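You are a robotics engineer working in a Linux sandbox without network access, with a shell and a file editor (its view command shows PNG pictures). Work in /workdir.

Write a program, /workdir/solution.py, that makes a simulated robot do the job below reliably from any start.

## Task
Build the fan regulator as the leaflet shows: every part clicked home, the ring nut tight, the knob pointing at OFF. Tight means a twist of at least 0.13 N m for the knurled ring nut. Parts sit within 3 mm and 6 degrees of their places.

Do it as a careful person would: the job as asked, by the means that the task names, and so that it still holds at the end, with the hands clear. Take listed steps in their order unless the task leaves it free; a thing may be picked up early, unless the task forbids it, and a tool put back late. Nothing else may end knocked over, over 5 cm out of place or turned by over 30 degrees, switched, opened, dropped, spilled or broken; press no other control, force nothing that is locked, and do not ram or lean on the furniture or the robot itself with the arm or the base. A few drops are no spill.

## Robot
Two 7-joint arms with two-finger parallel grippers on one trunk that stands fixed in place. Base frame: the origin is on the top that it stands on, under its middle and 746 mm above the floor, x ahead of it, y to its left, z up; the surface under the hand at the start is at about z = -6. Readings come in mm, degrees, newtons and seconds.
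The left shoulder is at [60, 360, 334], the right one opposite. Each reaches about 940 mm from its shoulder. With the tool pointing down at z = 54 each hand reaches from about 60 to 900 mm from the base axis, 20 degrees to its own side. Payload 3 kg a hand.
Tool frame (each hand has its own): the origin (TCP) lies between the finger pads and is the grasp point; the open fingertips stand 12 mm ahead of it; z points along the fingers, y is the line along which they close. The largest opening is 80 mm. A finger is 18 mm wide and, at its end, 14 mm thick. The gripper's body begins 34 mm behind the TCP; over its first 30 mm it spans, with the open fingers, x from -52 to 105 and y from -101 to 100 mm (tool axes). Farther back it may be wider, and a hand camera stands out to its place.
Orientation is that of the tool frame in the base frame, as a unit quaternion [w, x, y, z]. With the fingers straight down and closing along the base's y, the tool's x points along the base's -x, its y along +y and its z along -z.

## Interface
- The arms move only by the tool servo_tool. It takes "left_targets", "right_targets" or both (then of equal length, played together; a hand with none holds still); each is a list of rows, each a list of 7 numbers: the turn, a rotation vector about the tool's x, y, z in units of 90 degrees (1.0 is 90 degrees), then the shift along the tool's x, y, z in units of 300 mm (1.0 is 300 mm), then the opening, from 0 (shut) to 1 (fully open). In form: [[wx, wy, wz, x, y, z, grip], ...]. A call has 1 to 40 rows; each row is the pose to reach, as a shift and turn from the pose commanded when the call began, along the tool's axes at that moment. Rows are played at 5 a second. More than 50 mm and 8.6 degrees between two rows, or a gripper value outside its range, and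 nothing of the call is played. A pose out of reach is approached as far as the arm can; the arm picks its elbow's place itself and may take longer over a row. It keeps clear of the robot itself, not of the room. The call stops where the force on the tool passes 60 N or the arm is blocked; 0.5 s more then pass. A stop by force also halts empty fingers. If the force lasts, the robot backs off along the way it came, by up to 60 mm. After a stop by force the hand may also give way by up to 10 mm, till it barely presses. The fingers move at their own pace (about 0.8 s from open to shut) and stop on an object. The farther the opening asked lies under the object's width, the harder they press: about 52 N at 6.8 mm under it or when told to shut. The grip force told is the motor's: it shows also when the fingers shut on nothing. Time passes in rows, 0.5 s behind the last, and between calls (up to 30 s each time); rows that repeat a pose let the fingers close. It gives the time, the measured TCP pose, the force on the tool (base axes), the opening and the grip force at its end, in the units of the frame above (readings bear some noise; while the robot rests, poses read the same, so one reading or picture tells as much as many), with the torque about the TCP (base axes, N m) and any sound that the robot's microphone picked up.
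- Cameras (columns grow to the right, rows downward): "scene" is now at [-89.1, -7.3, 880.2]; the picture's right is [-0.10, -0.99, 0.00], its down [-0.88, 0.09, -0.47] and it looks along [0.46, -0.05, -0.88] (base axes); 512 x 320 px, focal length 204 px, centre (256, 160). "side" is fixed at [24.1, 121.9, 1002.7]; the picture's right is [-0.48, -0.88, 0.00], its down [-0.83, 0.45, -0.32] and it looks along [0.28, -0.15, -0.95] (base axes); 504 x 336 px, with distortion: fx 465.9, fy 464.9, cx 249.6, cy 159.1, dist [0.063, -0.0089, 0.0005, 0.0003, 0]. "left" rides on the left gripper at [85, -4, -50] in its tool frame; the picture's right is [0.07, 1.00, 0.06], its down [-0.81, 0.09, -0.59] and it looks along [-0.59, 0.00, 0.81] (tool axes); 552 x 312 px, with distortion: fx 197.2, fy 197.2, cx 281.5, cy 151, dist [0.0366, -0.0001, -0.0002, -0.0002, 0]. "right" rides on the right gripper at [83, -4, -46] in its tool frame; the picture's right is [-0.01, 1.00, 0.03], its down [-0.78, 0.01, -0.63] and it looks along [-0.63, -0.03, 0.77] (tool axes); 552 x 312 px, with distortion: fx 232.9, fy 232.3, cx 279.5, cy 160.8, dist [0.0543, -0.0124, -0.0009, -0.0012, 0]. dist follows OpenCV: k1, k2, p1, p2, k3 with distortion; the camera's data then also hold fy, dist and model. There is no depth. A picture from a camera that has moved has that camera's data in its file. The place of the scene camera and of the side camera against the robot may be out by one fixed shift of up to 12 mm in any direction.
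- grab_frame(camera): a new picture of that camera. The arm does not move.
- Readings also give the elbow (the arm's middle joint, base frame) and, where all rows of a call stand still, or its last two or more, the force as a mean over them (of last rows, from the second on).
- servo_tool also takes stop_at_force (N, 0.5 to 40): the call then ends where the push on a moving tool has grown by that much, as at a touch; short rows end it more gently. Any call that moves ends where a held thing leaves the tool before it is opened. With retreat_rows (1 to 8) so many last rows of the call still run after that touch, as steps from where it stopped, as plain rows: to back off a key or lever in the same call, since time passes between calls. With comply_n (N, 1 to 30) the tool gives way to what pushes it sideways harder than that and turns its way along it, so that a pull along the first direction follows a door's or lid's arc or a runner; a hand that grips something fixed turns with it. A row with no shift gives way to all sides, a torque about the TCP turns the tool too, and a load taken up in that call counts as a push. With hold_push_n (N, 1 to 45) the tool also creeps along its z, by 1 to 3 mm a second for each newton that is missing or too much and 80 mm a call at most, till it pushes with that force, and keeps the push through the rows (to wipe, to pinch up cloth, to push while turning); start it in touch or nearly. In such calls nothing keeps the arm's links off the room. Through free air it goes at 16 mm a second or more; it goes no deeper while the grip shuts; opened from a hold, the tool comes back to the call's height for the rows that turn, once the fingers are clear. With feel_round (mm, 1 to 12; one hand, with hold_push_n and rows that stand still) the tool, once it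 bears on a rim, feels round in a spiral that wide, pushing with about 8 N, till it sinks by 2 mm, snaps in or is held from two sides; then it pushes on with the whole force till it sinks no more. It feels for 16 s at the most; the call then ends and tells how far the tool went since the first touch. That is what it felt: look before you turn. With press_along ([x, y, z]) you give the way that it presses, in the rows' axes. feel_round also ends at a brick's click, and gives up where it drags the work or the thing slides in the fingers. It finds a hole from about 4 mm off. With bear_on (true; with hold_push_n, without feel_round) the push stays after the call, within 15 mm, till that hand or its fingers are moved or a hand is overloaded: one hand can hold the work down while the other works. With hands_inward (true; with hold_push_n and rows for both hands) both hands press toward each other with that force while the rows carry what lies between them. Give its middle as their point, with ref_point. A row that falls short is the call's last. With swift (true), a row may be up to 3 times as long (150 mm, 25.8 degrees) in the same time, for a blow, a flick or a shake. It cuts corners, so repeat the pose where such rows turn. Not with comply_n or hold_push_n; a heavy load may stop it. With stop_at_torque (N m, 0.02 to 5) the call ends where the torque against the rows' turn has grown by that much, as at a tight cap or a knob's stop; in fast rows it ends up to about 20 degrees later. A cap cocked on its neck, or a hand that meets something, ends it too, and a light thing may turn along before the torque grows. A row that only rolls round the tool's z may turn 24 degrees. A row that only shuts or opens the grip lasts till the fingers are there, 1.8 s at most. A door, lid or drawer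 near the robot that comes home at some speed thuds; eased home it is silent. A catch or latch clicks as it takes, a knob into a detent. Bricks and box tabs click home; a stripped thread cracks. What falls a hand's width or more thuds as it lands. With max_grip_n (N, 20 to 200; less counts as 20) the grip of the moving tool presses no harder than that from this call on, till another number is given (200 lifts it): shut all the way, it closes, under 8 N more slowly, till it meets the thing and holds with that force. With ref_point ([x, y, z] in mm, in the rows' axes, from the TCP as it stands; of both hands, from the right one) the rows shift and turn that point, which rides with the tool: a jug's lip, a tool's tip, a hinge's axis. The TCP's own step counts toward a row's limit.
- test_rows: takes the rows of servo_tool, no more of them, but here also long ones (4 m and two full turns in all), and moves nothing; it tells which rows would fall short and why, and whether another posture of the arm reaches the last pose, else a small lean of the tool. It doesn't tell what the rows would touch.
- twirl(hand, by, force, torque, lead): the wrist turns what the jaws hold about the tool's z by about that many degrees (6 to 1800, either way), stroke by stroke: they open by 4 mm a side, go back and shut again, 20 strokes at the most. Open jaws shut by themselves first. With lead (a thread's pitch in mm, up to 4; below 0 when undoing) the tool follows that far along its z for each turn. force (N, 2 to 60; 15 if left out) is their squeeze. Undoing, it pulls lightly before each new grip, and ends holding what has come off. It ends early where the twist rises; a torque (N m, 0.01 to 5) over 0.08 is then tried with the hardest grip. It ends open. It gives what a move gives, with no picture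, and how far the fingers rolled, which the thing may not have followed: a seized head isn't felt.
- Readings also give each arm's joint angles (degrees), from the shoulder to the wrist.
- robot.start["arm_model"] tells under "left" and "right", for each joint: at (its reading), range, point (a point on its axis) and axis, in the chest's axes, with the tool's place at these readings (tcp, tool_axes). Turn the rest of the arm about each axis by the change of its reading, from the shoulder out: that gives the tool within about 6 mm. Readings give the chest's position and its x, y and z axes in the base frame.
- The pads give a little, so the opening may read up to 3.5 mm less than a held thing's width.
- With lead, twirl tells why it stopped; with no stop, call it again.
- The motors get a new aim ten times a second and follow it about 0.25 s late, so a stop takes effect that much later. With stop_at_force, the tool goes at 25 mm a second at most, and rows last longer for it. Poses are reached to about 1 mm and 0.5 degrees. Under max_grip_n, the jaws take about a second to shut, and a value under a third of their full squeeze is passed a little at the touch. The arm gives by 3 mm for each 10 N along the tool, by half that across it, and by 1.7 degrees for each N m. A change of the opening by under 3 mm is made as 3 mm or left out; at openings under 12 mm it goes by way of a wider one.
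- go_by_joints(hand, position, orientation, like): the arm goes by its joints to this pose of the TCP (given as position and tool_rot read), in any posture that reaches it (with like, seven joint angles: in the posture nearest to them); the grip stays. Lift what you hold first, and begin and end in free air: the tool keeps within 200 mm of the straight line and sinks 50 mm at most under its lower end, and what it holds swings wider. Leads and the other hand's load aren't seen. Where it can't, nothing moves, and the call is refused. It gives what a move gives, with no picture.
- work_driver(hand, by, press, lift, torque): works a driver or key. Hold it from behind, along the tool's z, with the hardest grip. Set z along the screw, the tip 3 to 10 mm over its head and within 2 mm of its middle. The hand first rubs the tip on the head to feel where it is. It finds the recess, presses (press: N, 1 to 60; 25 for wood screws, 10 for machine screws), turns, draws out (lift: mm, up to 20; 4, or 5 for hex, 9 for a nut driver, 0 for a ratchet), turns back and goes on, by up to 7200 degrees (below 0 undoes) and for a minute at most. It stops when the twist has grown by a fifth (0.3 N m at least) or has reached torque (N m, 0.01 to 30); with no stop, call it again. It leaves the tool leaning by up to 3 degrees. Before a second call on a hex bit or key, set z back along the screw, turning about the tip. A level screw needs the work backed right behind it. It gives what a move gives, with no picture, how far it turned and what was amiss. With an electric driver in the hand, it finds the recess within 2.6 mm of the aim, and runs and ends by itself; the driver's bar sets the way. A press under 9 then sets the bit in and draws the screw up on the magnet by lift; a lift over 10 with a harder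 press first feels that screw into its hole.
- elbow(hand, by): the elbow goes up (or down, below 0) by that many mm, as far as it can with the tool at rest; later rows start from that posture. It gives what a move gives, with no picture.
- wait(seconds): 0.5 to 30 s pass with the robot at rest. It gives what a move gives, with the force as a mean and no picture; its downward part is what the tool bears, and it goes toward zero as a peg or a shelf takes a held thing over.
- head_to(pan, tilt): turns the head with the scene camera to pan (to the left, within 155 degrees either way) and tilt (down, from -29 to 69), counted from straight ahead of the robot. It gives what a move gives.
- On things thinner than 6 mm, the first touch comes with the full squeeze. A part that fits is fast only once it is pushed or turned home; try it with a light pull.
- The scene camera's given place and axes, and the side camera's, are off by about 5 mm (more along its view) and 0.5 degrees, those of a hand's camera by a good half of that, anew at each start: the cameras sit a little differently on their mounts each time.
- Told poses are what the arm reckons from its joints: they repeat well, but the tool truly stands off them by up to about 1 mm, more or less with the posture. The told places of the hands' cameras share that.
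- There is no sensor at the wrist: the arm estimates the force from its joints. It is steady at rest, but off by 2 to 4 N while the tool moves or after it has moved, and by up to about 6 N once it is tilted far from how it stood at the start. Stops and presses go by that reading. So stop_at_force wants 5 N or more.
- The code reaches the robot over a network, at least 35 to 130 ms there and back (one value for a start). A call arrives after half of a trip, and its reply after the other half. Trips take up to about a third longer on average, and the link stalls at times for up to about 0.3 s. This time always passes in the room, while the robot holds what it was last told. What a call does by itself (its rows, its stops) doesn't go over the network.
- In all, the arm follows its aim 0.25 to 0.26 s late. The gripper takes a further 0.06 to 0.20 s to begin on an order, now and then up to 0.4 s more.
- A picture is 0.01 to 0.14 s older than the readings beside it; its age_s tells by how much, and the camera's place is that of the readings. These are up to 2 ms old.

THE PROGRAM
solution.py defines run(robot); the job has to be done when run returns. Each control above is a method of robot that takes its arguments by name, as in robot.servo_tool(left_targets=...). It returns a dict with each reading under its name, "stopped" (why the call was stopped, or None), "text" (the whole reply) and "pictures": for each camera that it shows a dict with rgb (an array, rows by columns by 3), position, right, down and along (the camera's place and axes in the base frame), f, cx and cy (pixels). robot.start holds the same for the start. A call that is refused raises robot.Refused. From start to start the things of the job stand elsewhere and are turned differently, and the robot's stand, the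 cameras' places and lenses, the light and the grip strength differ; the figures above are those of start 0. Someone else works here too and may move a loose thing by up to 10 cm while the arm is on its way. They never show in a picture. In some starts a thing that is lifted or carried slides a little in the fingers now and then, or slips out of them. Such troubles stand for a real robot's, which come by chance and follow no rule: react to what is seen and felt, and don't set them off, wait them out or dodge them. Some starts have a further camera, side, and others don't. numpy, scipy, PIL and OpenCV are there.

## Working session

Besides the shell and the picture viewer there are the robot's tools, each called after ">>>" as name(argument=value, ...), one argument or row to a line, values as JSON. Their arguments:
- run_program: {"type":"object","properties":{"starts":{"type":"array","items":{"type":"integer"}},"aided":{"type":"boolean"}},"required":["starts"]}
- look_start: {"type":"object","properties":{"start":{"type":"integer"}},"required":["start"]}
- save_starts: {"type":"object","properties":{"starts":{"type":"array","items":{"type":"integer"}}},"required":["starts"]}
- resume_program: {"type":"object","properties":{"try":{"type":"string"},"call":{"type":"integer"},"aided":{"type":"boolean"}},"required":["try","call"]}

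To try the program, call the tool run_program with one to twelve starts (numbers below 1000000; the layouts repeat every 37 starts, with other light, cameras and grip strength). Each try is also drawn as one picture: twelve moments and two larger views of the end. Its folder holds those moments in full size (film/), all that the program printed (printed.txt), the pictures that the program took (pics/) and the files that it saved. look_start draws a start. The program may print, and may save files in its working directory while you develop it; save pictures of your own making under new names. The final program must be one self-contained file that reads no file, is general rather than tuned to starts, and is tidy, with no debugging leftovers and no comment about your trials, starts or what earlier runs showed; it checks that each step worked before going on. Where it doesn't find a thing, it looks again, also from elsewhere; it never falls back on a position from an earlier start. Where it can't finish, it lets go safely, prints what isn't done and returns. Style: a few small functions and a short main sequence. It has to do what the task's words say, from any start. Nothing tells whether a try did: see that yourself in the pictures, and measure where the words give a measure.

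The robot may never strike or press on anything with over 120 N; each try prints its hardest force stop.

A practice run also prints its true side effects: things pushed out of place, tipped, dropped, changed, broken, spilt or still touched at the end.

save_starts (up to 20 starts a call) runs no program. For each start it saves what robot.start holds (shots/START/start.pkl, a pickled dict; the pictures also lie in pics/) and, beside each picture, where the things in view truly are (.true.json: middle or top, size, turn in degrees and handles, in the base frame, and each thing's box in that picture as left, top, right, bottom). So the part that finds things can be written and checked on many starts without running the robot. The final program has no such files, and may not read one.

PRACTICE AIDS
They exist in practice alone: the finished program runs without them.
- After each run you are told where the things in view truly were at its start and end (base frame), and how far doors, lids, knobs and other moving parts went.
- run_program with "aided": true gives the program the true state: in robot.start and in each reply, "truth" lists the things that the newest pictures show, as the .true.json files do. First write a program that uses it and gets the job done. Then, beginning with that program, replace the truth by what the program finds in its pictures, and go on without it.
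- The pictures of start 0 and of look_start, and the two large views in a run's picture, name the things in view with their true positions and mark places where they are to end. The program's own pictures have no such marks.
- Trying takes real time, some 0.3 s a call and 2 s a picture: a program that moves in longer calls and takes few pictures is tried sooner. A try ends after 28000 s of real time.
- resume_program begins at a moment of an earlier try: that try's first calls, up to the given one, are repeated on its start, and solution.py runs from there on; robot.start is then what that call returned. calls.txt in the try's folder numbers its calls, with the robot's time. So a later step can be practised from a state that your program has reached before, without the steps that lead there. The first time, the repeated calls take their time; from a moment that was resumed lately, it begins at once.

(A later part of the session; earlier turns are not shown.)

```bash
cd /workdir/dev && cat h_work.py dbg.py
```

```text
# ---------------------------------------------------------------- picking up and setting down

def locate(bench, part):
    """Measures the part from close by, if it can with the arm that is likely to take it."""
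    place, rough = bench.loose[part].outer(part.middle), best_move(bench, part, easy_grasps)
    bench.use(rough.arm if rough else bench.active)
    sights = bench.sights(look_around(bench, bench.arms, place))
    thing, quality = measure(part, sights, bench, place)
    log(" locate", [s.view.arm.side[0] + str(s.view.index) for s in sights][::2], "q%.2f a%.2f" % (quality, agreement(part, thing, sights, bench.screens(part)) if thing else 0), versus(part, thing))  # DEBUG
    doubts = sum(doubted is part for doubted, _ in bench.doubts)
    if quality < max(0.36 - 0.04 * doubts, 0.2) or agreement(part, thing, sights, bench.screens(part)) < -0.2:
        bench.doubts.append((part, place))
        raise Failed(f"the {part.name} is not where it seemed to be")
    if part is NUT and thing.pose[2, 2] < 0:
        thing = thing.at(thing.frame(2 * part.middle) @ FLIPS[1])
    rim = thing.outer(part.shape.edges[:, :3])
    gap = (rim[:, 2] - bench.floor(rim)).min()
    bench.loose[part] = thing.at(shift(-gap * Z) @ thing.pose) if abs(gap) < 2.5 else thing


def lower(arm, pose, tolerance):
    """Moves straight to the pose and stops at a touch, which may come early by the tolerance."""
    if not arm.move(pose, 8, stop_at_force=8) and arm.is_at(pose, 4, 4):
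        arm.settle(pose)
    if not arm.is_at(pose, tolerance, 4):
        log("   lower stopped", arm.position - pose[:3, 3], arm.force, arm.reply["stopped"], arm.look().index)  # DEBUG
        raise Failed("the hand met something on its way down")


def rise(bench, arm):
    arm.move(raised(arm.pose, bench.above(arm, arm.pose)[2, 3]), 15)


def check_grip(arm, grasp):
    if not -4.5 < arm.width - grasp.width < (2 if grasp.final else 12):
        raise Failed(f"the hand holds {arm.width:.0f} mm instead of {grasp.width:.0f} mm")


def reach_for(bench, part):
    """Brings a hand over the part for the best move that its arm can follow, and gives that move."""
    for _ in range(15):
        move = best_move(bench, part, easy_grasps) or best_move(bench, part, awkward_grasps)
        if not move:
            break
        move.arm.opening = move.grasp.opening
        if bench.go(move.arm, bench.above(move.arm, move.grasp.pose), [move.grasp.pose]):
            return move
        bench.mishaps.append(move)
    raise Failed(f"no way to take the {part.name} was found")


def pick_up(bench, part, arm, grasp):
    lower(arm, grasp.pose, 3)
    arm.set_opening(0)
    held = inv(arm.pose) @ grasp.pose @ grasp.held
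    arm.load = bench.loose[part].at(placed(grasp.held, [held[0, 3], grasp.held[1, 3], held[2, 3]]))
    log(" picked", arm.side, "tilt %.0f->%.0f cost %.1f" % (angle_between(arm.pose[:3, 2], -Z), grasp.tilt, grasp.cost), "FINAL" * int(grasp.final), "w %.1f/%.1f" % (arm.width, grasp.width), "t%d" % arm.reply["t"], "call", arm.robot.n)  # DEBUG
    check_grip(arm, grasp)


def let_go(bench, arm):
    arm.set_opening(arm.width + 9)
    arm.load = None
    rise(bench, arm)


def carry(bench, arm, pose):
    """Lifts the load and takes it to above the pose."""
    rise(bench, arm)
    if not bench.go(arm, bench.above(arm, pose), [pose]):
        raise Failed("the part can't be carried there")


def put_down(bench, part, arm, pose):
    """Sets the held part down with the hand at this pose, or as near it as the part lets it come."""
    carry(bench, arm, pose)
    lower(arm, pose, 14)
    bench.loose[part] = arm.load.at(arm.pose @ arm.load.pose)
    if norm(arm.position - pose[:3, 3]) > 1 or arm.width < 3: log("  put down", arm.position - pose[:3, 3], arm.force, arm.width)  # DEBUG
    let_go(bench, arm)


def recover(bench, part, move):
    """Empties the hand after a mishap: the part goes back where it lay, or else down where it is."""
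    arm = bench.active
    try:
        if arm.load and arm.width > 3 and not bench.clicked and not arm.is_at(move.grasp.pose, 5, 181):
            put_down(bench, part, arm, move.grasp.pose)
    except Failed:
        arm.move(shift((bench.floor(arm.position) - arm.position[2]) * Z) @ arm.pose, 8, stop_at_force=8)
    if arm.load:
        let_go(bench, arm)
    rise(bench, arm)


# ---------------------------------------------------------------- seating

# Where a part is offered, from the middle of its seat outward, till it goes in.
OFFERS = np.vstack([np.zeros((2, 2)), circle(2.2)[[0, 6, 2, 8, 4, 10]], circle(4.4)])


def refit(thing, views, slack, others=()):
    """The thing fitted where it should be, or farther off if it fits clearly better there; and how well."""
    near, far = (fit(thing, views, slack, (*first, 3, 2, 1.5, 1.5), others) for first in [(), (14, 7)])
    refit.debug = "q%.2f/%.2f" % (near[1], far[1])  # DEBUG
    return far if far[1] > near[1] + 0.1 else near


def follow_load(arm, part, view):
    """Measures how far the part has slid down in the fingers."""
    in_hand = copy.copy(view)
    in_hand.tool = np.eye(4)
    load, quality = refit(arm.load, [in_hand], [0.3, 0.1, 3, 0.3, 3, 4] if part is KNOB else [0.1, 0.1, 3, 0.2, 0.3, 0.2])
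    log("  load", view.index, refit.debug, load.outer(part.middle) - arm.load.outer(part.middle), rotvec_of(load.pose @ inv(arm.load.pose)).round(1), versus(part, load.at(view.tool @ load.pose)))  # DEBUG
    if quality < 0.3:
        raise Failed(f"the {part.name} has slipped")
    arm.load = load


def follow_nest(bench, views, least=0.0):
    """Corrects the nest's place by the largest part on it, if that has moved by at least so much."""
    hosts = [bench.seated(part) for part in (COVER, BOARD) if part in bench.fitted] + [bench.nest]
    host, load = hosts[0], bench.active.load
    others = [thing for thing in bench.built() if thing.corners()[:, 2].max() > host.corners()[:, 2].max()]
    found, quality = refit(host, views, [3, 3, 1, 0, 0, 1], others + ([load.at(views[0].tool @ load.pose)] if load else []))
    found = placed(found.pose, [*found.position[:2], host.position[2]])
    log("  host", len(views), refit.debug, (found[:2, 3] - host.position[:2]).round(1), rotvec_of(found @ inv(host.pose))[2:].round(1))  # DEBUG
    if quality > 0.45 and not are_near(found, host.pose, least, least):
        bench.nests = {arm: nest.at(found @ inv(host.pose) @ nest.pose) for arm, nest in bench.nests.items()}


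def insert(bench, part, move):
    """Lowers the part into its seat; where it lands on the rim, lifts it and offers it a little aside."""
    def hand(*offset):
        return bench.nest.pose @ shift(*offset) @ seat @ inv(arm.load.pose)

    arm, seat, height = move.arm, inv(bench.nest.pose) @ move.target, part.lead
    carry(bench, arm, hand(0, 0, 0))
    check_grip(arm, move.grasp)
    view = arm.look()
    follow_load(arm, part, view)
    follow_nest(bench, [view], least=1.5)
    for x, y in OFFERS:
        lower(arm, hand(x, y, height), 4)
        arm.move(hand(x, y, -8), 2.5, stop_at_force=6)
        check_grip(arm, move.grasp)
        height = arm.position[2] - hand(0, 0, 0)[2, 3]
        log("  touch", (inv(bench.nest.pose) @ arm.pose @ arm.load.pose - seat)[:3, 3].round(1), arm.force, *bench.sounds, arm.look().index, versus(part, bench.seated(part)))  # DEBUG
        if bench.clicked or height < (13 if part is NUT else 2.2):
            return
        arm.move(shift(3 * Z) @ arm.pose)
        height += 2.5
    raise Failed(f"the {part.name} does not go into its seat")


def press(bench, arm, force):
    """Pushes down till the part clicks or the force is reached, then eases off."""
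    trace = []  # DEBUG
    for _ in range(14):
        if bench.clicked or arm.force[2] > force or arm.move(shift(-2.5 * Z) @ arm.pose, 1.5):
            break
        trace.append("%.1f/%.0f" % (arm.position[2], arm.force[2]))  # DEBUG
    for _ in range(4):
        if arm.force[2] > 7:
            arm.move(shift(0.3 * (arm.force[2] - 3) * Z) @ arm.pose, 2)
    log("  press", *trace[:1], *trace[-2:], *bench.sounds or ["NO CLICK"])  # DEBUG


def press_with_fingertips(bench, part, arm, hand):
    """Presses on the part's top, the fingers astride the switch's shaft where that stands through it."""
    top = hand_pose(bench.seated(part).outer(2 * part.middle), bearing(-hand[:3, 0]))
    arm.opening = 15 if part in (BOARD, SWITCH, COVER) else 0
    if bench.go(arm, bench.above(arm, top)):
        lower(arm, shift(18 * Z) @ top, 3)
        arm.move(top, 2.5, stop_at_force=6)
        press(bench, arm, 46)
        rise(bench, arm)


def screw_on(arm):
    """Turns the nut till it has withstood about twice the twist asked for, twice in a row."""
    stops = 0
    for _ in range(10):
        arm.raise_elbow()
        reply = arm.note(arm.robot.twirl(hand=arm.side, by=900, force=30, torque=0.25, lead=1.5 * arm.load.scale))
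        log("  twirl", reply.get("fingers rolled"), (reply["stopped"] or "")[-30:], arm.position[2], arm.force, arm.joints[2], *arm.sounds, arm.look().index, brief(tru(NUT)))  # DEBUG
        stops = stops + 1 if "torque asked for" in (reply["stopped"] or "") else 0
        if stops > 1 and reply["fingers rolled"] < 90:
            return True
    return False


def inspect(bench, part):
    """Measures the nest and the part on it from several sides; gives the part's pose against its seat."""
    views = look_around(bench, [bench.active], bench.seated(part).outer(2 * part.middle))
    if not views:
        raise Failed(f"the {part.name} can't be seen")
    if part not in (BOARD, COVER):
        follow_nest(bench, views)
    found, quality = refit(bench.loose[part], views, [1, 1, 3, 2, 2, 5], bench.built())
    if part is KNOB:
        found, quality = refined(part, found, views, bench.built())
    log("  inspect", views[0].index, refit.debug, (found.position - bench.seated(part).position).round(1), rotvec_of(inv(bench.nest.pose) @ found.pose).round(1), *bench.sounds, versus(part, found))  # DEBUG
    bench.loose[part] = found
    return views, quality


def sits_right(bench, part):
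    """Whether the part was measured in its seat, and pointing the right way where that matters."""
    off = inv(bench.seated(part).pose) @ bench.loose[part].pose
    return (norm(off[:3, 3]) < 2.5 and angle_between(off[:3, 2], Z) < 5
            and (part not in (DIAL, KNOB) or abs(bearing(off[:3, 0])) < 3))


def mount(bench, part, move):
    """Seats the held part and makes it fast. A nut or knob that is on the shaft already is only turned."""
    arm = move.arm
    if part.round and norm(bench.nest.inner(bench.loose[part].position)[:2]) < 3:
        arm.play(arm.sweep(arm.pose, placed(move.target @ inv(arm.load.pose), arm.position)))
    else:
        insert(bench, part, move)
    tight = screw_on(arm) if part is NUT else press(bench, arm, 20 if part is DIAL else 46)
    hand, bench.loose[part] = arm.pose, bench.seated(part)
    let_go(bench, arm)
    views, quality = inspect(bench, part)
    seated = quality > 0.3 and sits_right(bench, part)
    if seated and part not in (NUT, DIAL) and not bench.clicked:
        press_with_fingertips(bench, part, arm, hand)
    if {DIAL: seated, NUT: seated and tight, KNOB: seated and bench.clicked}.get(part, bench.clicked):
        del bench.loose[part]
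        bench.fitted.append(part)
        if part in (BOARD, COVER):
            follow_nest(bench, views)
    log("  FITTED" if part in bench.fitted else "  NOT FITTED", "seated" if seated else "UNSEATED")  # DEBUG


# ---------------------------------------------------------------- the job

STEPS = 12  # How often a part may be taken up, to stand it up, to seat it or after a mishap.


def advance(bench, part):
    """Finds the part and takes it one step nearer to its seat."""
    move = None
    try:
        if part not in bench.loose:
            follow_nest(bench, look_around(bench, [bench.active], bench.nest.outer(20 * Z)))
            take_stock(bench, survey(bench))
        if part not in bench.loose:
            raise Failed(f"the {part.name} is not in sight")
        locate(bench, part)
        move = reach_for(bench, part)
        pick_up(bench, part, move.arm, move.grasp)
        if move.grasp.final:
            mount(bench, part, move)
        else:
            put_down(bench, part, move.arm, move.target @ inv(move.arm.load.pose))
    except Failed as failure:
        print(f"Looking again: {failure}.")
        log(" FAILED", failure, "t%d" % bench.active.reply["t"], "call", bench.active.robot.n, *bench.sounds)  # DEBUG
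        recover(bench, part, move)
        bench.mishaps += [move] if move else []
        bench.loose.pop(part, None)


def build(bench):
    for arm in bench.arms:
        arm.move(raised(arm.pose, 350))
        park(arm, [])
    take_stock(bench, find_bench(bench))
    for part in PARTS:
        TAG[0] = part.name; log(part.name, "t%d" % bench.active.reply["t"], "call", bench.active.robot.n)  # DEBUG
        bench.sounds.clear()
        for _ in range(STEPS):
            if part not in bench.fitted:
                advance(bench, part)
        if part not in bench.fitted and KEEP_GOING: log("GAVE UP", part.name); continue  # DEBUG
        if part not in bench.fitted:
            raise Failed(f"the {part.name} could not be fitted")


def run(robot):
    bench = Bench(robot)
    try:
        build(bench)
    except (Failed, robot.Refused) as failure:
        print(f"Stopped: {failure}. Not fitted:", ", ".join(part.name for part in PARTS if part not in bench.fitted))
    park(bench.active, bench.airspace())


import pickle,time,traceback,os
np.set_printoptions(suppress=True,linewidth=200,precision=2)
LOG=[]; TAG=['']; TRUTH={}
_logf=open('log.txt','w')
def log(*a): print(*a,file=_logf,flush=True)
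def _look(arm):
    r=arm.robot.grab_frame(camera=arm.side); p=dict(r['pictures'][arm.side])
    if r.get('heard'): log('HEARD IN LOOK',r['heard'])
    v=View(p,camera_pose(p)@inv(arm.told_mount),arm); v.index=len(LOG); v.truth=r.get('truth')
    TRUTH.update({t['name']:t for t in v.truth or []})
    LOG.append(dict(tag=TAG[0],side=arm.side,pic=p,tool=v.tool,width=arm.width,told=arm.told_mount,mount=arm.mount,truth=r.get('truth'),q=arm.joints,t=arm.reply['t']))
    return v
Arm.look=_look
def dump(): pickle.dump(LOG,open('shots.pkl','wb'))
TNAME={'cover':'regulator cover','ring nut':'knurled ring nut','knob':'regulator knob'}
def tru(part): return TRUTH.get(TNAME.get(part.name,part.name))
def brief(t): return t and [t[k] for k in ('centre','yaw','tilt','foot_top_z')]
def versus(part,thing):
    t=tru(part)
    if not thing: return 'none'
    c=thing.outer(part.shape.high[2]/2*Z); tilt=angle_between(thing.pose[:3,2],Z)
    if not t: return '@%s tilt %.0f'%(c.round(1),tilt)
    return 'err %s tilt %.0f/%d'%((c-t['centre']).round(1),tilt,t['tilt'])+(' yaw %.0f'%wrap(bearing(thing.pose[:3,0])-t['yaw']) if tilt<10 else '')
class Spy:
    def __init__(s,robot): s._r=robot; s.start=robot.start; s.Refused=robot.Refused; s.n=0; s.f=open('spy.txt','w')
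    def __getattr__(s,name):
        def call(**kw):
            s.n+=1; r=getattr(s._r,name)(**kw)
            side=kw.get('hand') or ('left' if 'left_targets' in kw else 'right')
            if name not in ('grab_frame','test_rows'):
                extra={k:v for k,v in r.items() if not k.startswith(('left','right','chest','head')) and k not in ('text','pictures','truth','t','stopped')}
                print(s.n,'t%.0f'%r['t'],name,side[0],{k:(len(v) if 'targets' in k else v) for k,v in kw.items() if k!='hand'},*[r[side+k] for k in ('_position','_contact_force','_moment','_width','_grip_force')],np.round(r[side+'_joint angles']).astype(int).tolist(),r['stopped'] or '',extra or '',file=s.f,flush=True)
            return r
        return call
KEEP_GOING=True
run2=globals().get('run')
def run(robot):
    TRUTH.update({t['name']:t for t in robot.start.get('truth') or []}); t0=time.time()
    try: run2(Spy(robot))
    except Exception: log(traceback.format_exc()); print('EXC')
    finally: dump(); log('real %.0f cpu %.0f pics %d'%(time.time()-t0,time.process_time(),len(LOG)))
```

```bash
cd /workdir/dev && cat lg.sh bad.sh sp.sh v2.py v3.py util.py data.py tru.py fake.py; ls /workdir/runs | tail -20; ls /workdir/shots | tr '\n' ' '
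```

```text
#!/bin/bash
cat /workdir/runs/$1*/log.txt | grep -v -E "^True|options" | sed 's/\.0\([],]\)/\1/g; s/  */ /g; s/; the commanded pose[a-z ]*//; s/\[ /[/g' | cut -c1-${2:-260}
#!/bin/bash
for d in /workdir/runs/$1*; do echo "== $(basename $d)"; grep -E -B${2:-0} "FAILED|NOT FITTED|UNSEATED|lower stopped|missed|UNWIND|refused|Error|GAVE|pop|thud|crack|HEARD" $d/log.txt | grep -v -E "^--| short " | sed 's/\.0\([],]\)/\1/g; s/  */ /g; s/\[ /[/g' | cut -c1-170; done
#!/bin/bash
awk -v a=$2 -v b=$3 '$1>=a && $1<=b' /workdir/runs/$1/spy.txt | sed "s/  */ /g; s/\[ /[/g; s/servo_tool //; s/'[a-z]*_targets': //; s/, /,/g" | cut -c1-${4:-230}
from util import *
import sys
S=load(sys.argv[1]); tags=sys.argv[2].split(',')
ims=[gam(s['pic']['rgb'],0.75) for i,s in enumerate(S) if s['tag'] in tags or str(i) in tags]
print([i for i,s in enumerate(S) if s['tag'] in tags or str(i) in tags])
mont(ims,int(sys.argv[3]),flip=True,scale=float(sys.argv[4]))
from util import *
import sys
M=module('a_core.py','b_fit.py')
TN={'cover':'regulator cover','ring nut':'knurled ring nut','knob':'regulator knob'}
ims=[]; half=int(sys.argv[1]); sc=float(sys.argv[2]); cols=int(sys.argv[3])
for a in sys.argv[4:]:
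    run,ids,*name=a.split(':'); S=load(run); V,arms=views_of(S,M.View,told=False)
    for i in map(int,ids.split(',')):
        v=V[i]; nm=name[0] if name else TN.get(v.tag,v.tag); t=[t for w in V[:i+1] for t in w.truth if t['name']==nm][-1]
        c=np.round(v.project(np.array(t['centre'],float)))-half
        im=gam(cv2.warpAffine(v.rgb,np.array([[sc,0,-c[0]*sc],[0,sc,-c[1]*sc]]),(int(2*half*sc),)*2,flags=cv2.INTER_CUBIC),0.7)[::-1,::-1].copy()
        cv2.putText(im,str(i),(3,14),0,0.5,(255,255,0)); ims.append(im)
mont(ims,cols)
import pickle,glob,types,numpy as np,cv2
np.set_printoptions(suppress=True,linewidth=200,precision=2)
from mont import mont,load
class A:
    def __init__(s,**k): s.__dict__.update(k)
def views_of(S,View,told=True):
    arms={}
    out=[]
    for s in S:
        a=arms.setdefault(s['side'],A(side=s['side'],mount=s['told'],told_mount=s['told'],width=80))
        if not told: a.mount=s['mount']
        a.width=s['width']; v=View(s['pic'],s['tool'],a); v.tag=s['tag']; v.truth=s.get('truth'); out.append(v)
    return out,arms
def rect(v,T,w,h,res):
    xs,ys=np.meshgrid(np.arange(-w/2,w/2,res),np.arange(h/2,-h/2,-res))
    P=np.stack([xs,ys,0*xs],-1)@T[:3,:3].T+T[:3,3]
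    uv=v.project(P).astype(np.float32)
    return np.clip(cv2.remap(v.rgb,uv[...,0],uv[...,1],cv2.INTER_CUBIC),0,255).astype(np.uint8)
def grid(im,w,h,res,step=10):
    im=im.copy()
    for x in np.arange(-(w//2//step)*step,w/2,step):
        for y in np.arange(-(h//2//step)*step,h/2,step):
            cv2.drawMarker(im,(int(round((x+w/2)/res)),int(round((h/2-y)/res))),(255,0,255) if x or y else (255,255,0),cv2.MARKER_CROSS,5)
    return im
def gam(x,g=0.6): return (255*(np.clip(x,0,255)/255.)**g).astype(np.uint8)
def overlay(M,v,thing,half=60,scale=4,others=(),g=0.7,hh=None):
    hh=hh or half
    e,o=thing.shape.seen_edges(thing.inner(v.camera[:3,3])); P=thing.outer(e[:,:3]); ok=M.in_sight(v,P,others)
    c=v.project(thing.outer((thing.shape.low+thing.shape.high)/2)); c=np.round(c)-[half,hh]
    A=np.array([[scale,0,-c[0]*scale],[0,scale,-c[1]*scale]],float)
    im=gam(cv2.warpAffine(v.rgb,A,(int(2*half*scale),int(2*hh*scale)),flags=cv2.INTER_CUBIC),g)
    for p in (v.project(P[ok])-c)*scale: cv2.circle(im,(int(round(p[0])),int(round(p[1]))),1 if scale>3 else 0,(255,0,255),-1)
    return im[::-1,::-1].copy()
def module(*files):
    m=types.ModuleType('m'); src=''.join(open('/workdir/dev/'+f).read() for f in files); open('/tmp/mod.py','w').write(src); exec(compile(src,'/tmp/mod.py','exec'),m.__dict__); return m
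from util import *
import tru as TR, os
RUNS=[f'017_start{s}' for s in (37,35,40,15,19,36,12,22,30,27,8,23)]
TN={'cover':'regulator cover','ring nut':'knurled ring nut','knob':'regulator knob'}
def get(M,run,told=False):
    S=load(run); V,arms=views_of(S,M.View,told=told); n=int(run.split('start')[1]); T=dict(TR.truth(n))
    first={}
    for v in V:
        for t in v.truth or []: first.setdefault(t['name'],t)
    T.update(first)
    for v in V: T={**T,**{t['name']:t for t in v.truth or []}}; v.T=T
    b=T['regulator base']; N=M.Thing(M.NEST,M.shift(*b['centre'][:2],b['foot_top_z'][0])@M.turn(b['yaw']*M.Z),b['size'][0]/128-0.005)
    return V,arms,N
import json,glob,pickle,numpy as np
def truth(s):
    out={}
    for f in sorted(glob.glob(f'/workdir/shots/{s}/pics/*.true.json')):
        for t in json.load(open(f))['things']:
            k=t['name']
            if 'plug' in k: k=k+str(t['centre'])
            out[k]=t
    return out
def start(s): return pickle.load(open(f'/workdir/shots/{s}/start.pkl','rb'))
from util import *
import tru as TR
def arms_of(M,s=3):
    r=types.SimpleNamespace(start=TR.start(s))
    return M.Arm(r,'left'),M.Arm(r,'right')
018_start15
018_start4
019_start0
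019_start1
020_start1
021_start1
022_start1
023_start10
023_start11
023_start12
023_start13
023_start14
023_start2
023_start3
023_start4
023_start5
023_start6
023_start7
023_start9
024_start18
0 1 10 11 12 13 14 15 16 17 18 19 2 20 21 22 23 24 25 26 27 28 29 3 30 31 32 33 34 35 36 37 38 39 4 5 6 7 8 9 
```

```bash
cd /workdir/runs; grep -v " short " 023_start10/log.txt | cut -c1-190
```

```text
mat q0.69 [330.96   5.28   5.46] leaflet q0.70 [563.8   83.94 165.66] [[564.0, 84.0, 126.0], -83.0, 0, [-6.0, 259.0]]
calibrated left 10 q0.63 [331.2    5.61   6.08] 0.986 [-3.02 -0.96  1.54] [[332.0, 5.0, 16.0], -84.0, 0, [6.0, 25.0]]
calibrated right 10 q0.58 [331.16   6.42   5.55] 0.99 [-0.25  0.12 -0.26] [[332.0, 5.0, 16.0], -84.0, 0, [6.0, 25.0]]
 stock cover [0.72, 0.04, 0.11, 0.01] err [-0.1  1.3 -1.3] tilt 0/0 yaw -0
 stock circuit board [0.6] err [-0.1  0.1  0.4] tilt 0/0 yaw -0
 stock knob [0.59, 0.05, -0.02, -0.01] err [-0.6 -0.1 -0.8] tilt 0/0 yaw -2
 stock rotary switch [0.62, 0.05] err [-0.5  0.6 -0.2] tilt 90/90
 stock dial plate [0.66] err [-0.1  0.5 -1.1] tilt 0/0 yaw 0
 stock large capacitor [0.66, 0.29, 0.13, 0.02] err [-0.9 -0.1 -0.5] tilt 90/90
 stock ceramic resistor [0.69, 0.23, 0.07] err [-0.8  0.2 -0.2] tilt 90/90
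 stock ring nut [0.79, -0.02, 0.32, 0.07] err [ 0.1  0.3 -0.6] tilt 0/0 yaw -177
 stock medium capacitor [0.48] err [-0.3 -0.2 -0.7] tilt 90/90
 stock terminal block [0.85, 0.1, 0.09, 0.07] err [-0.8  1.   0.1] tilt 90/90
 stock small capacitor [0.75, -0.0, 0.03, 0.03] err [-0.9  0.6 -0.6] tilt 90/90
circuit board t125 call 89
 locate ['r20', 'r22'] q0.82 a0.78 err [-0.4  0.4  0.4] tilt 0/0 yaw -0
 picked right tilt 0->-0 cost -7.8 FINAL w 46.4/47.5 t170 call 103
  load 23 q0.17/0.80 [0.07 0.09 2.81] [-0.1  0.2  0.1] err [-0.3  1.   0. ] tilt 0/0 yaw -0
  host 1 q0.47/0.48 [0.4 0.3] [-0.2]
  touch [-0.1  0.5  1.7] [ 1.   0.  -1.1] 24 err [-0.8  0.4 -1.6] tilt 0/0 yaw -0
  press 34.4/5 34.1/18 33.1/25 snap
  inspect 25 q0.85/0.85 [ 0.5  0.7 -0. ] [0.1 0.2 0. ] snap err [-0.3  1.1 -0.6] tilt 0/0 yaw -0
  host 3 q0.84/0.84 [0.5 0.7] [0.]
  FITTED seated
rotary switch t202 call 127
 locate ['r28', 'r30'] q0.52 a0.93 err [-0.7  1.2  0.2] tilt 90/90
 picked right tilt 25->50 cost -2.9  w 29.8/29.7 t238 call 150
 locate ['r31', 'r33'] q0.53 a0.64 err [-1.   1.1 -1.2] tilt 0/0 yaw 180
 picked right tilt 0->-0 cost -6.7 FINAL w 28.6/29.7 t280 call 175
  load 34 q0.45/0.45 [-0.03  0.01  0.33] [0.  0.2 0. ] err [-0.1  1.3 -0.3] tilt 0/0 yaw 180
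  host 1 q0.90/0.90 [ 0.2 -0.1] [-0.]
  touch [-0.5 -0.   1.2] [-0.2 -0.1  3.4] 35 err [-0.3  1.1 -1.4] tilt 0/0 yaw -0
  press 44.5/5 44.4/12 43.4/18 snap
  host 3 q0.77/0.77 [0.3 0.2] [-0.]
  inspect 36 q0.59/0.59 [-0.  -0.1 -0.8] [-0.   0.2  0.1] snap err [-0.1  1.1 -1.2] tilt 0/0 yaw -0
  FITTED seated
small capacitor t315 call 201
 locate ['r39', 'r41'] q0.78 a0.90 err [-0.8  0.1 -0.8] tilt 90/90
 picked right tilt 0->0 cost 0.2  w 13.8/14.8 t342 call 218
 locate ['r42', 'r44'] q0.74 a0.92 err [-0.4  0.8 -0.7] tilt 90/90
 picked right tilt 25->50 cost -3.1  w 16.6/17.4 t375 call 238
 locate ['r45', 'r47'] q0.65 a0.98 err [-0.5  0.9 -0.4] tilt 3/0 yaw 178
 picked right tilt 1->2 cost -7.6 FINAL w 16.6/17.4 t422 call 264
  load 48 q0.79/0.79 [0.01 0.02 0.27] [-0. -0.  0.] err [ 0.   0.6 -0.7] tilt 0/3 yaw 179
  host 1 q0.95/0.95 [-0.2 -0. ] [-0.]
  touch [-0.2 -0.   0.2] [ 0.7 -1.5  0.3] snap 49 err [-0.7  0.7 -0.2] tilt 0/2 yaw 179
  press snap
  host 3 q0.77/0.77 [-0.1 -0. ] [-0.1]
  inspect 50 q0.65/0.65 [ 0.  -0.  -0.5] [ 0.6  0.6 -0.1] snap err [-0.9  0.5 -0.7] tilt 1/0 yaw 179
  FITTED seated
medium capacitor t450 call 284
 locate ['r53', 'r55'] q0.80 a0.69 err [-0.2  0.5 -0.8] tilt 90/90
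 picked right tilt 0->0 cost 0.1  w 15.7/16.8 t481 call 302
 locate ['r56', 'r58'] q0.72 a0.72 err [-0.8  0.3 -0.7] tilt 90/90
 picked right tilt 25->50 cost -3.4  w 20.6/21.4 t519 call 327
 locate ['r59', 'r61'] q0.71 a0.76 err [-0.7  0.8 -0.4] tilt 0/0 yaw -1
 picked right tilt 0->0 cost -7.8 FINAL w 20.6/21.4 t561 call 349
  load 62 q0.68/0.68 [-0.02  0.02 -0.  ] [-0.   0.1  0. ] err [ 0.1  0.9 -0.3] tilt 0/0 yaw -0
  host 1 q0.94/0.94 [ 0.1 -0. ] [-0.]
  touch [-0.1 -0.3  0.4] [-0.3  0.4 -1.7] snap 63 err [-0.6  0.6 -0.2] tilt 0/0 yaw 180
  press snap
  host 3 q0.74/0.74 [-0.3  0. ] [-0.]
  inspect 64 q0.68/0.69 [ 0.1  0.1 -0.2] [0.9 0.6 0.8] snap err [-1.   0.6 -0.4] tilt 1/0 yaw -180
  FITTED seated
large capacitor t588 call 368
 locate ['r67', 'r69'] q0.82 a0.88 err [-1.2  0.3 -0.5] tilt 90/90
 picked right tilt 25->50 cost -3.4  w 25.6/26.3 t611 call 384
 FAILED the part can't be carried there t612 call 388
  host 3 q0.82/0.82 [ 0.  -0.1] [0.]
 stock cover [0.81, 0.05] err [-0.   1.6 -0.8] tilt 0/0 yaw -0
 stock knob [0.62, 0.07, 0.04, 0.05] err [-0.4  0.5  0.1] tilt 0/0 yaw -3
 stock dial plate [0.66] err [-0.2  0.8 -0.7] tilt 0/0 yaw 0
 stock large capacitor [0.74, 0.26] err [-0.6  1.  -0.1] tilt 90/90
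 stock ceramic resistor [0.68, 0.16, 0.17, 0.16] err [-0.4  1.1  0.2] tilt 90/90
 stock ring nut [0.76, -0.0] err [ 0.2  0.6 -0.4] tilt 0/0 yaw -84
 stock terminal block [0.82, 0.03] err [-1.1  1.2  0.3] tilt 90/90
 locate ['l81', 'l83'] q0.83 a0.75 err [-0.2  0.4 -0.4] tilt 90/90
 picked left tilt 50->-25 cost -3.0  w 25.8/26.2 t705 call 458
 locate ['l84', 'l86'] q0.74 a0.49 err [-0.7  0.4 -0.5] tilt 0/0 yaw -1
 picked left tilt 0->0 cost -7.8 FINAL w 25.6/26.2 t751 call 482
  load 87 q0.52/0.51 [-0.   -0.01  0.4 ] [-0.   0.1  0. ] err [-0.2  0.3 -0.4] tilt 0/1 yaw 0
  host 1 q0.95/0.95 [-0.   0.4] [-0.1]
  touch [0.1 0.3 1. ] [0.3 0.1 0.8] 88 err [-1.  -0.  -0.7] tilt 0/0 yaw -179
  press 39.5/7 39.5/7 snap
  host 3 q0.77/0.77 [-0.2 -0.5] [-0.1]
  inspect 89 q0.65/0.68 [-0.1  0.2 -0.3] [-0.1 -0.  -0.2] snap err [-0.2 -0.3 -0.1] tilt 0/0 yaw 179
  FITTED seated
terminal block t784 call 506
 locate ['l92', 'l94'] q0.68 a0.98 err [-0.5  0.5 -0.7] tilt 90/90
 picked left tilt 0->-0 cost 0.1  w 14.7/14.8 t808 call 519
 locate ['l95', 'l97'] q0.68 a0.99 err [ 0.1  0.4 -0.7] tilt 90/90
 picked left tilt 50->-25 cost -2.9  w 18.7/19.7 t850 call 545
 locate ['l98', 'l100'] q0.71 a0.78 err [ 0.1 -0.5 -0.6] tilt 0/0 yaw -0
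 picked left tilt 0->-0 cost -7.7 FINAL w 18.7/19.7 t898 call 572
  load 101 q0.47/0.47 [ 0.01 -0.   -0.09] [ 0. -0. -0.] err [-0.1 -0.1 -0.2] tilt 0/0 yaw -0
  host 1 q0.88/0.88 [0.1 0.7] [0.1]
  touch [-0.   0.4  0.1] [-1.3  1.2 -1.3] snap 102 err [-0.9 -0.1 -0.7] tilt 0/0 yaw -0
  press snap
  host 3 q0.74/0.74 [0.2 0.3] [0.]
  inspect 103 q0.65/0.65 [ 0.  -0.3 -0. ] [-0.3 -0.8  0.3] snap err [-0.6  0.1 -0.8] tilt 1/0 yaw -0
  FITTED seated
ceramic resistor t927 call 591
 locate ['l106', 'l108'] q0.74 a0.79 err [-0.4  0.4 -0.1] tilt 90/90
 picked left tilt 0->-0 cost 0.4  w 14.7/15.8 t951 call 605
 locate ['l109', 'l111'] q0.81 a0.95 err [-0.5 -0.1 -0.4] tilt 90/90
 picked left tilt 50->-25 cost -2.8  w 30.6/31.6 t988 call 628
 locate ['l112', 'l114'] q0.86 a0.93 err [-0.  -0.3 -1.1] tilt 0/0 yaw 180
 picked left tilt 0->0 cost -7.7 FINAL w 30.6/31.6 t1025 call 650
  load 115 q0.61/0.61 [-0.02  0.01  1.01] [-0. -0.  0.] err [ 0.1 -0.4 -1. ] tilt 0/1 yaw 179
  host 1 q0.89/0.89 [-0.1  0.3] [-0.]
  touch [0.3 0.5 0.4] [1.7 1.6 2.6] 116 err [-0.9  0.5 -1.2] tilt 0/0 yaw -0
  press 40.4/7 40.3/14 39.4/18 snap
  host 3 q0.70/0.70 [ 0.2 -0.4] [0.2]
  inspect 117 q0.79/0.79 [ 0.1 -0.1 -0.9] [-0.2 -0.1  0.3] snap err [-0.5 -0.  -1.1] tilt 0/0 yaw -0
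  FITTED seated
cover t1058 call 675
 locate ['l120', 'l122'] q0.74 a0.73 err [ 0.   0.8 -1. ] tilt 0/0 yaw -0
 picked left tilt 0->0 cost -7.9 FINAL w 57.0/57.2 t1079 call 689
  load 123 q0.38/0.35 [ 0.01 -0.01  0.1 ] [ 0.  -0.1  0.1] err [ 0.2 -0.8 -1. ] tilt 0/0 yaw -0
  host 1 q0.79/0.79 [-0.2  0.4] [-0.]
  touch [ 0.5 -0.6 -0.4] [-1.3  0.   1.1] snap 124 err [ 0.8 -0.1 -0.5] tilt 0/0 yaw -0
  press snap
  inspect 125 q0.71/0.71 [-0.4  0.  -0.5] [-0.1  0.3  0.2] snap err [-0.5 -0.1 -0.9] tilt 0/0 yaw -0
  host 3 q0.68/0.68 [-0.4  0.5] [0.2]
  FITTED seated
dial plate t1114 call 710
 locate ['l128', 'l130'] q0.67 a0.76 err [-0.5 -0.2 -0.2] tilt 0/0 yaw 0
 picked left tilt 0->-0 cost -7.6 FINAL w 52.0/53.3 t1139 call 726
  load 131 q0.57/0.57 [-0.07 -0.02 -0.36] [ 0.   0.5 -0. ] err [ 0.3  0.3 -0.5] tilt 1/0 yaw 0
  host 1 q0.93/0.93 [0.5 0.1] [0.]
  touch [ 0.9 -0.4  0.7] [1.3 0.5 1.7] 132 err [ 0.4  0.4 -0.9] tilt 0/0 yaw -0
  press 56.4/6 56.3/15 56.2/20 NO CLICK
  host 3 q0.68/0.68 [-0.  -0.1] [0.]
  inspect 133 q0.77/0.77 [-0.5 -0.3 -0.6] [-0.1 -0.2  0. ] err [-0.1 -0.  -0.5] tilt 0/0 yaw -0
  FITTED seated
ring nut t1167 call 748
 locate ['l136', 'l138'] q0.64 a0.99 err [0.1 0.2 0.7] tilt 0/0 yaw -44
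 picked left tilt 32->32 cost -2.9  w 20.6/23.3 t1218 call 788
 locate ['l139', 'l141'] q0.87 a0.97 err [ 0.  -0.1  0.4] tilt 0/0 yaw -120
 picked left tilt 0->-0 cost -7.6 FINAL w 20.6/23.3 t1265 call 813
  load 142 q0.72/0.72 [0.   0.   0.05] [-0. -0. -0.] err [-0.3 -0.6 -0.7] tilt 0/0 yaw -120
  host 1 q0.95/0.95 [-0.3 -0.1] [0.]
  touch [ 0.1  0.5 10.1] [-0.5  1.1  3.4] 143 err [ -0.6   0.3 -10.1] tilt 0/0 yaw -16
  twirl 900.0  69.5 [ 1.   1.2 -0.5] 45.7 144 [[331.0, 6.0, 58.0], 111.0, 0, [54.0, 62.0]]
  twirl 696.0 f its thread and is still held 68.5 [ 0.2 -0.5  3.6] 37.0 pop 145 [[330.0, 6.0, 56.0], 131.0, 1, [52.0, 60.0]]
  twirl 707.0 t rose to the torque asked for 66.7 [ 1.6  0.5 -0.2] 29.6 pop 146 [[332.0, 6.0, 54.0], 151.0, 0, [50.0, 57.0]]
  twirl 3.0 t rose to the torque asked for 66.7 [ 1.   1.4 -0.8] 30.5 pop 147 [[331.0, 6.0, 54.0], 152.0, 0, [50.0, 57.0]]
  host 3 q0.84/0.84 [-0.4 -0.4] [-0.4]
  inspect 148 q0.61/0.61 [-0.1 -0.3  1.9] [-0.8 -0.  -2.2] pop err [ 0.  -0.3 -0.1] tilt 1/0 yaw 121
  FITTED seated
knob t1470 call 848
 locate ['l151', 'l153'] q0.47 a0.62 err [-0.6 -0.3 -0.3] tilt 0/0 yaw 0
 picked left tilt 0->-0 cost -7.6 FINAL w 27.5/29.6 t1493 call 863
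  load 154 q0.61/0.61 [-0.34 -0.    0.86] [0.  1.7 0.4] err [ 0.4 -0.2 -0. ] tilt 2/0 yaw 0
  host 1 q0.96/0.96 [0.  0.4] [-0.]
  touch [0.1 0.8 2.1] [0.3 0.2 3.6] 155 err [-1.  -0.1 -2.1] tilt 0/2 yaw 1
  press 75.2/7 74.8/12 73.5/17 snap
  host 3 q0.77/0.77 [0.2 0.1] [-0.]
  inspect 156 q0.48/0.48 [-0.3  0.2  0.7] [-0.  -0.  -1.5] snap err [-0.   0.2 -0.3] tilt 0/0 yaw -1
  FITTED seated
real 1546 cpu 108 pics 159
```

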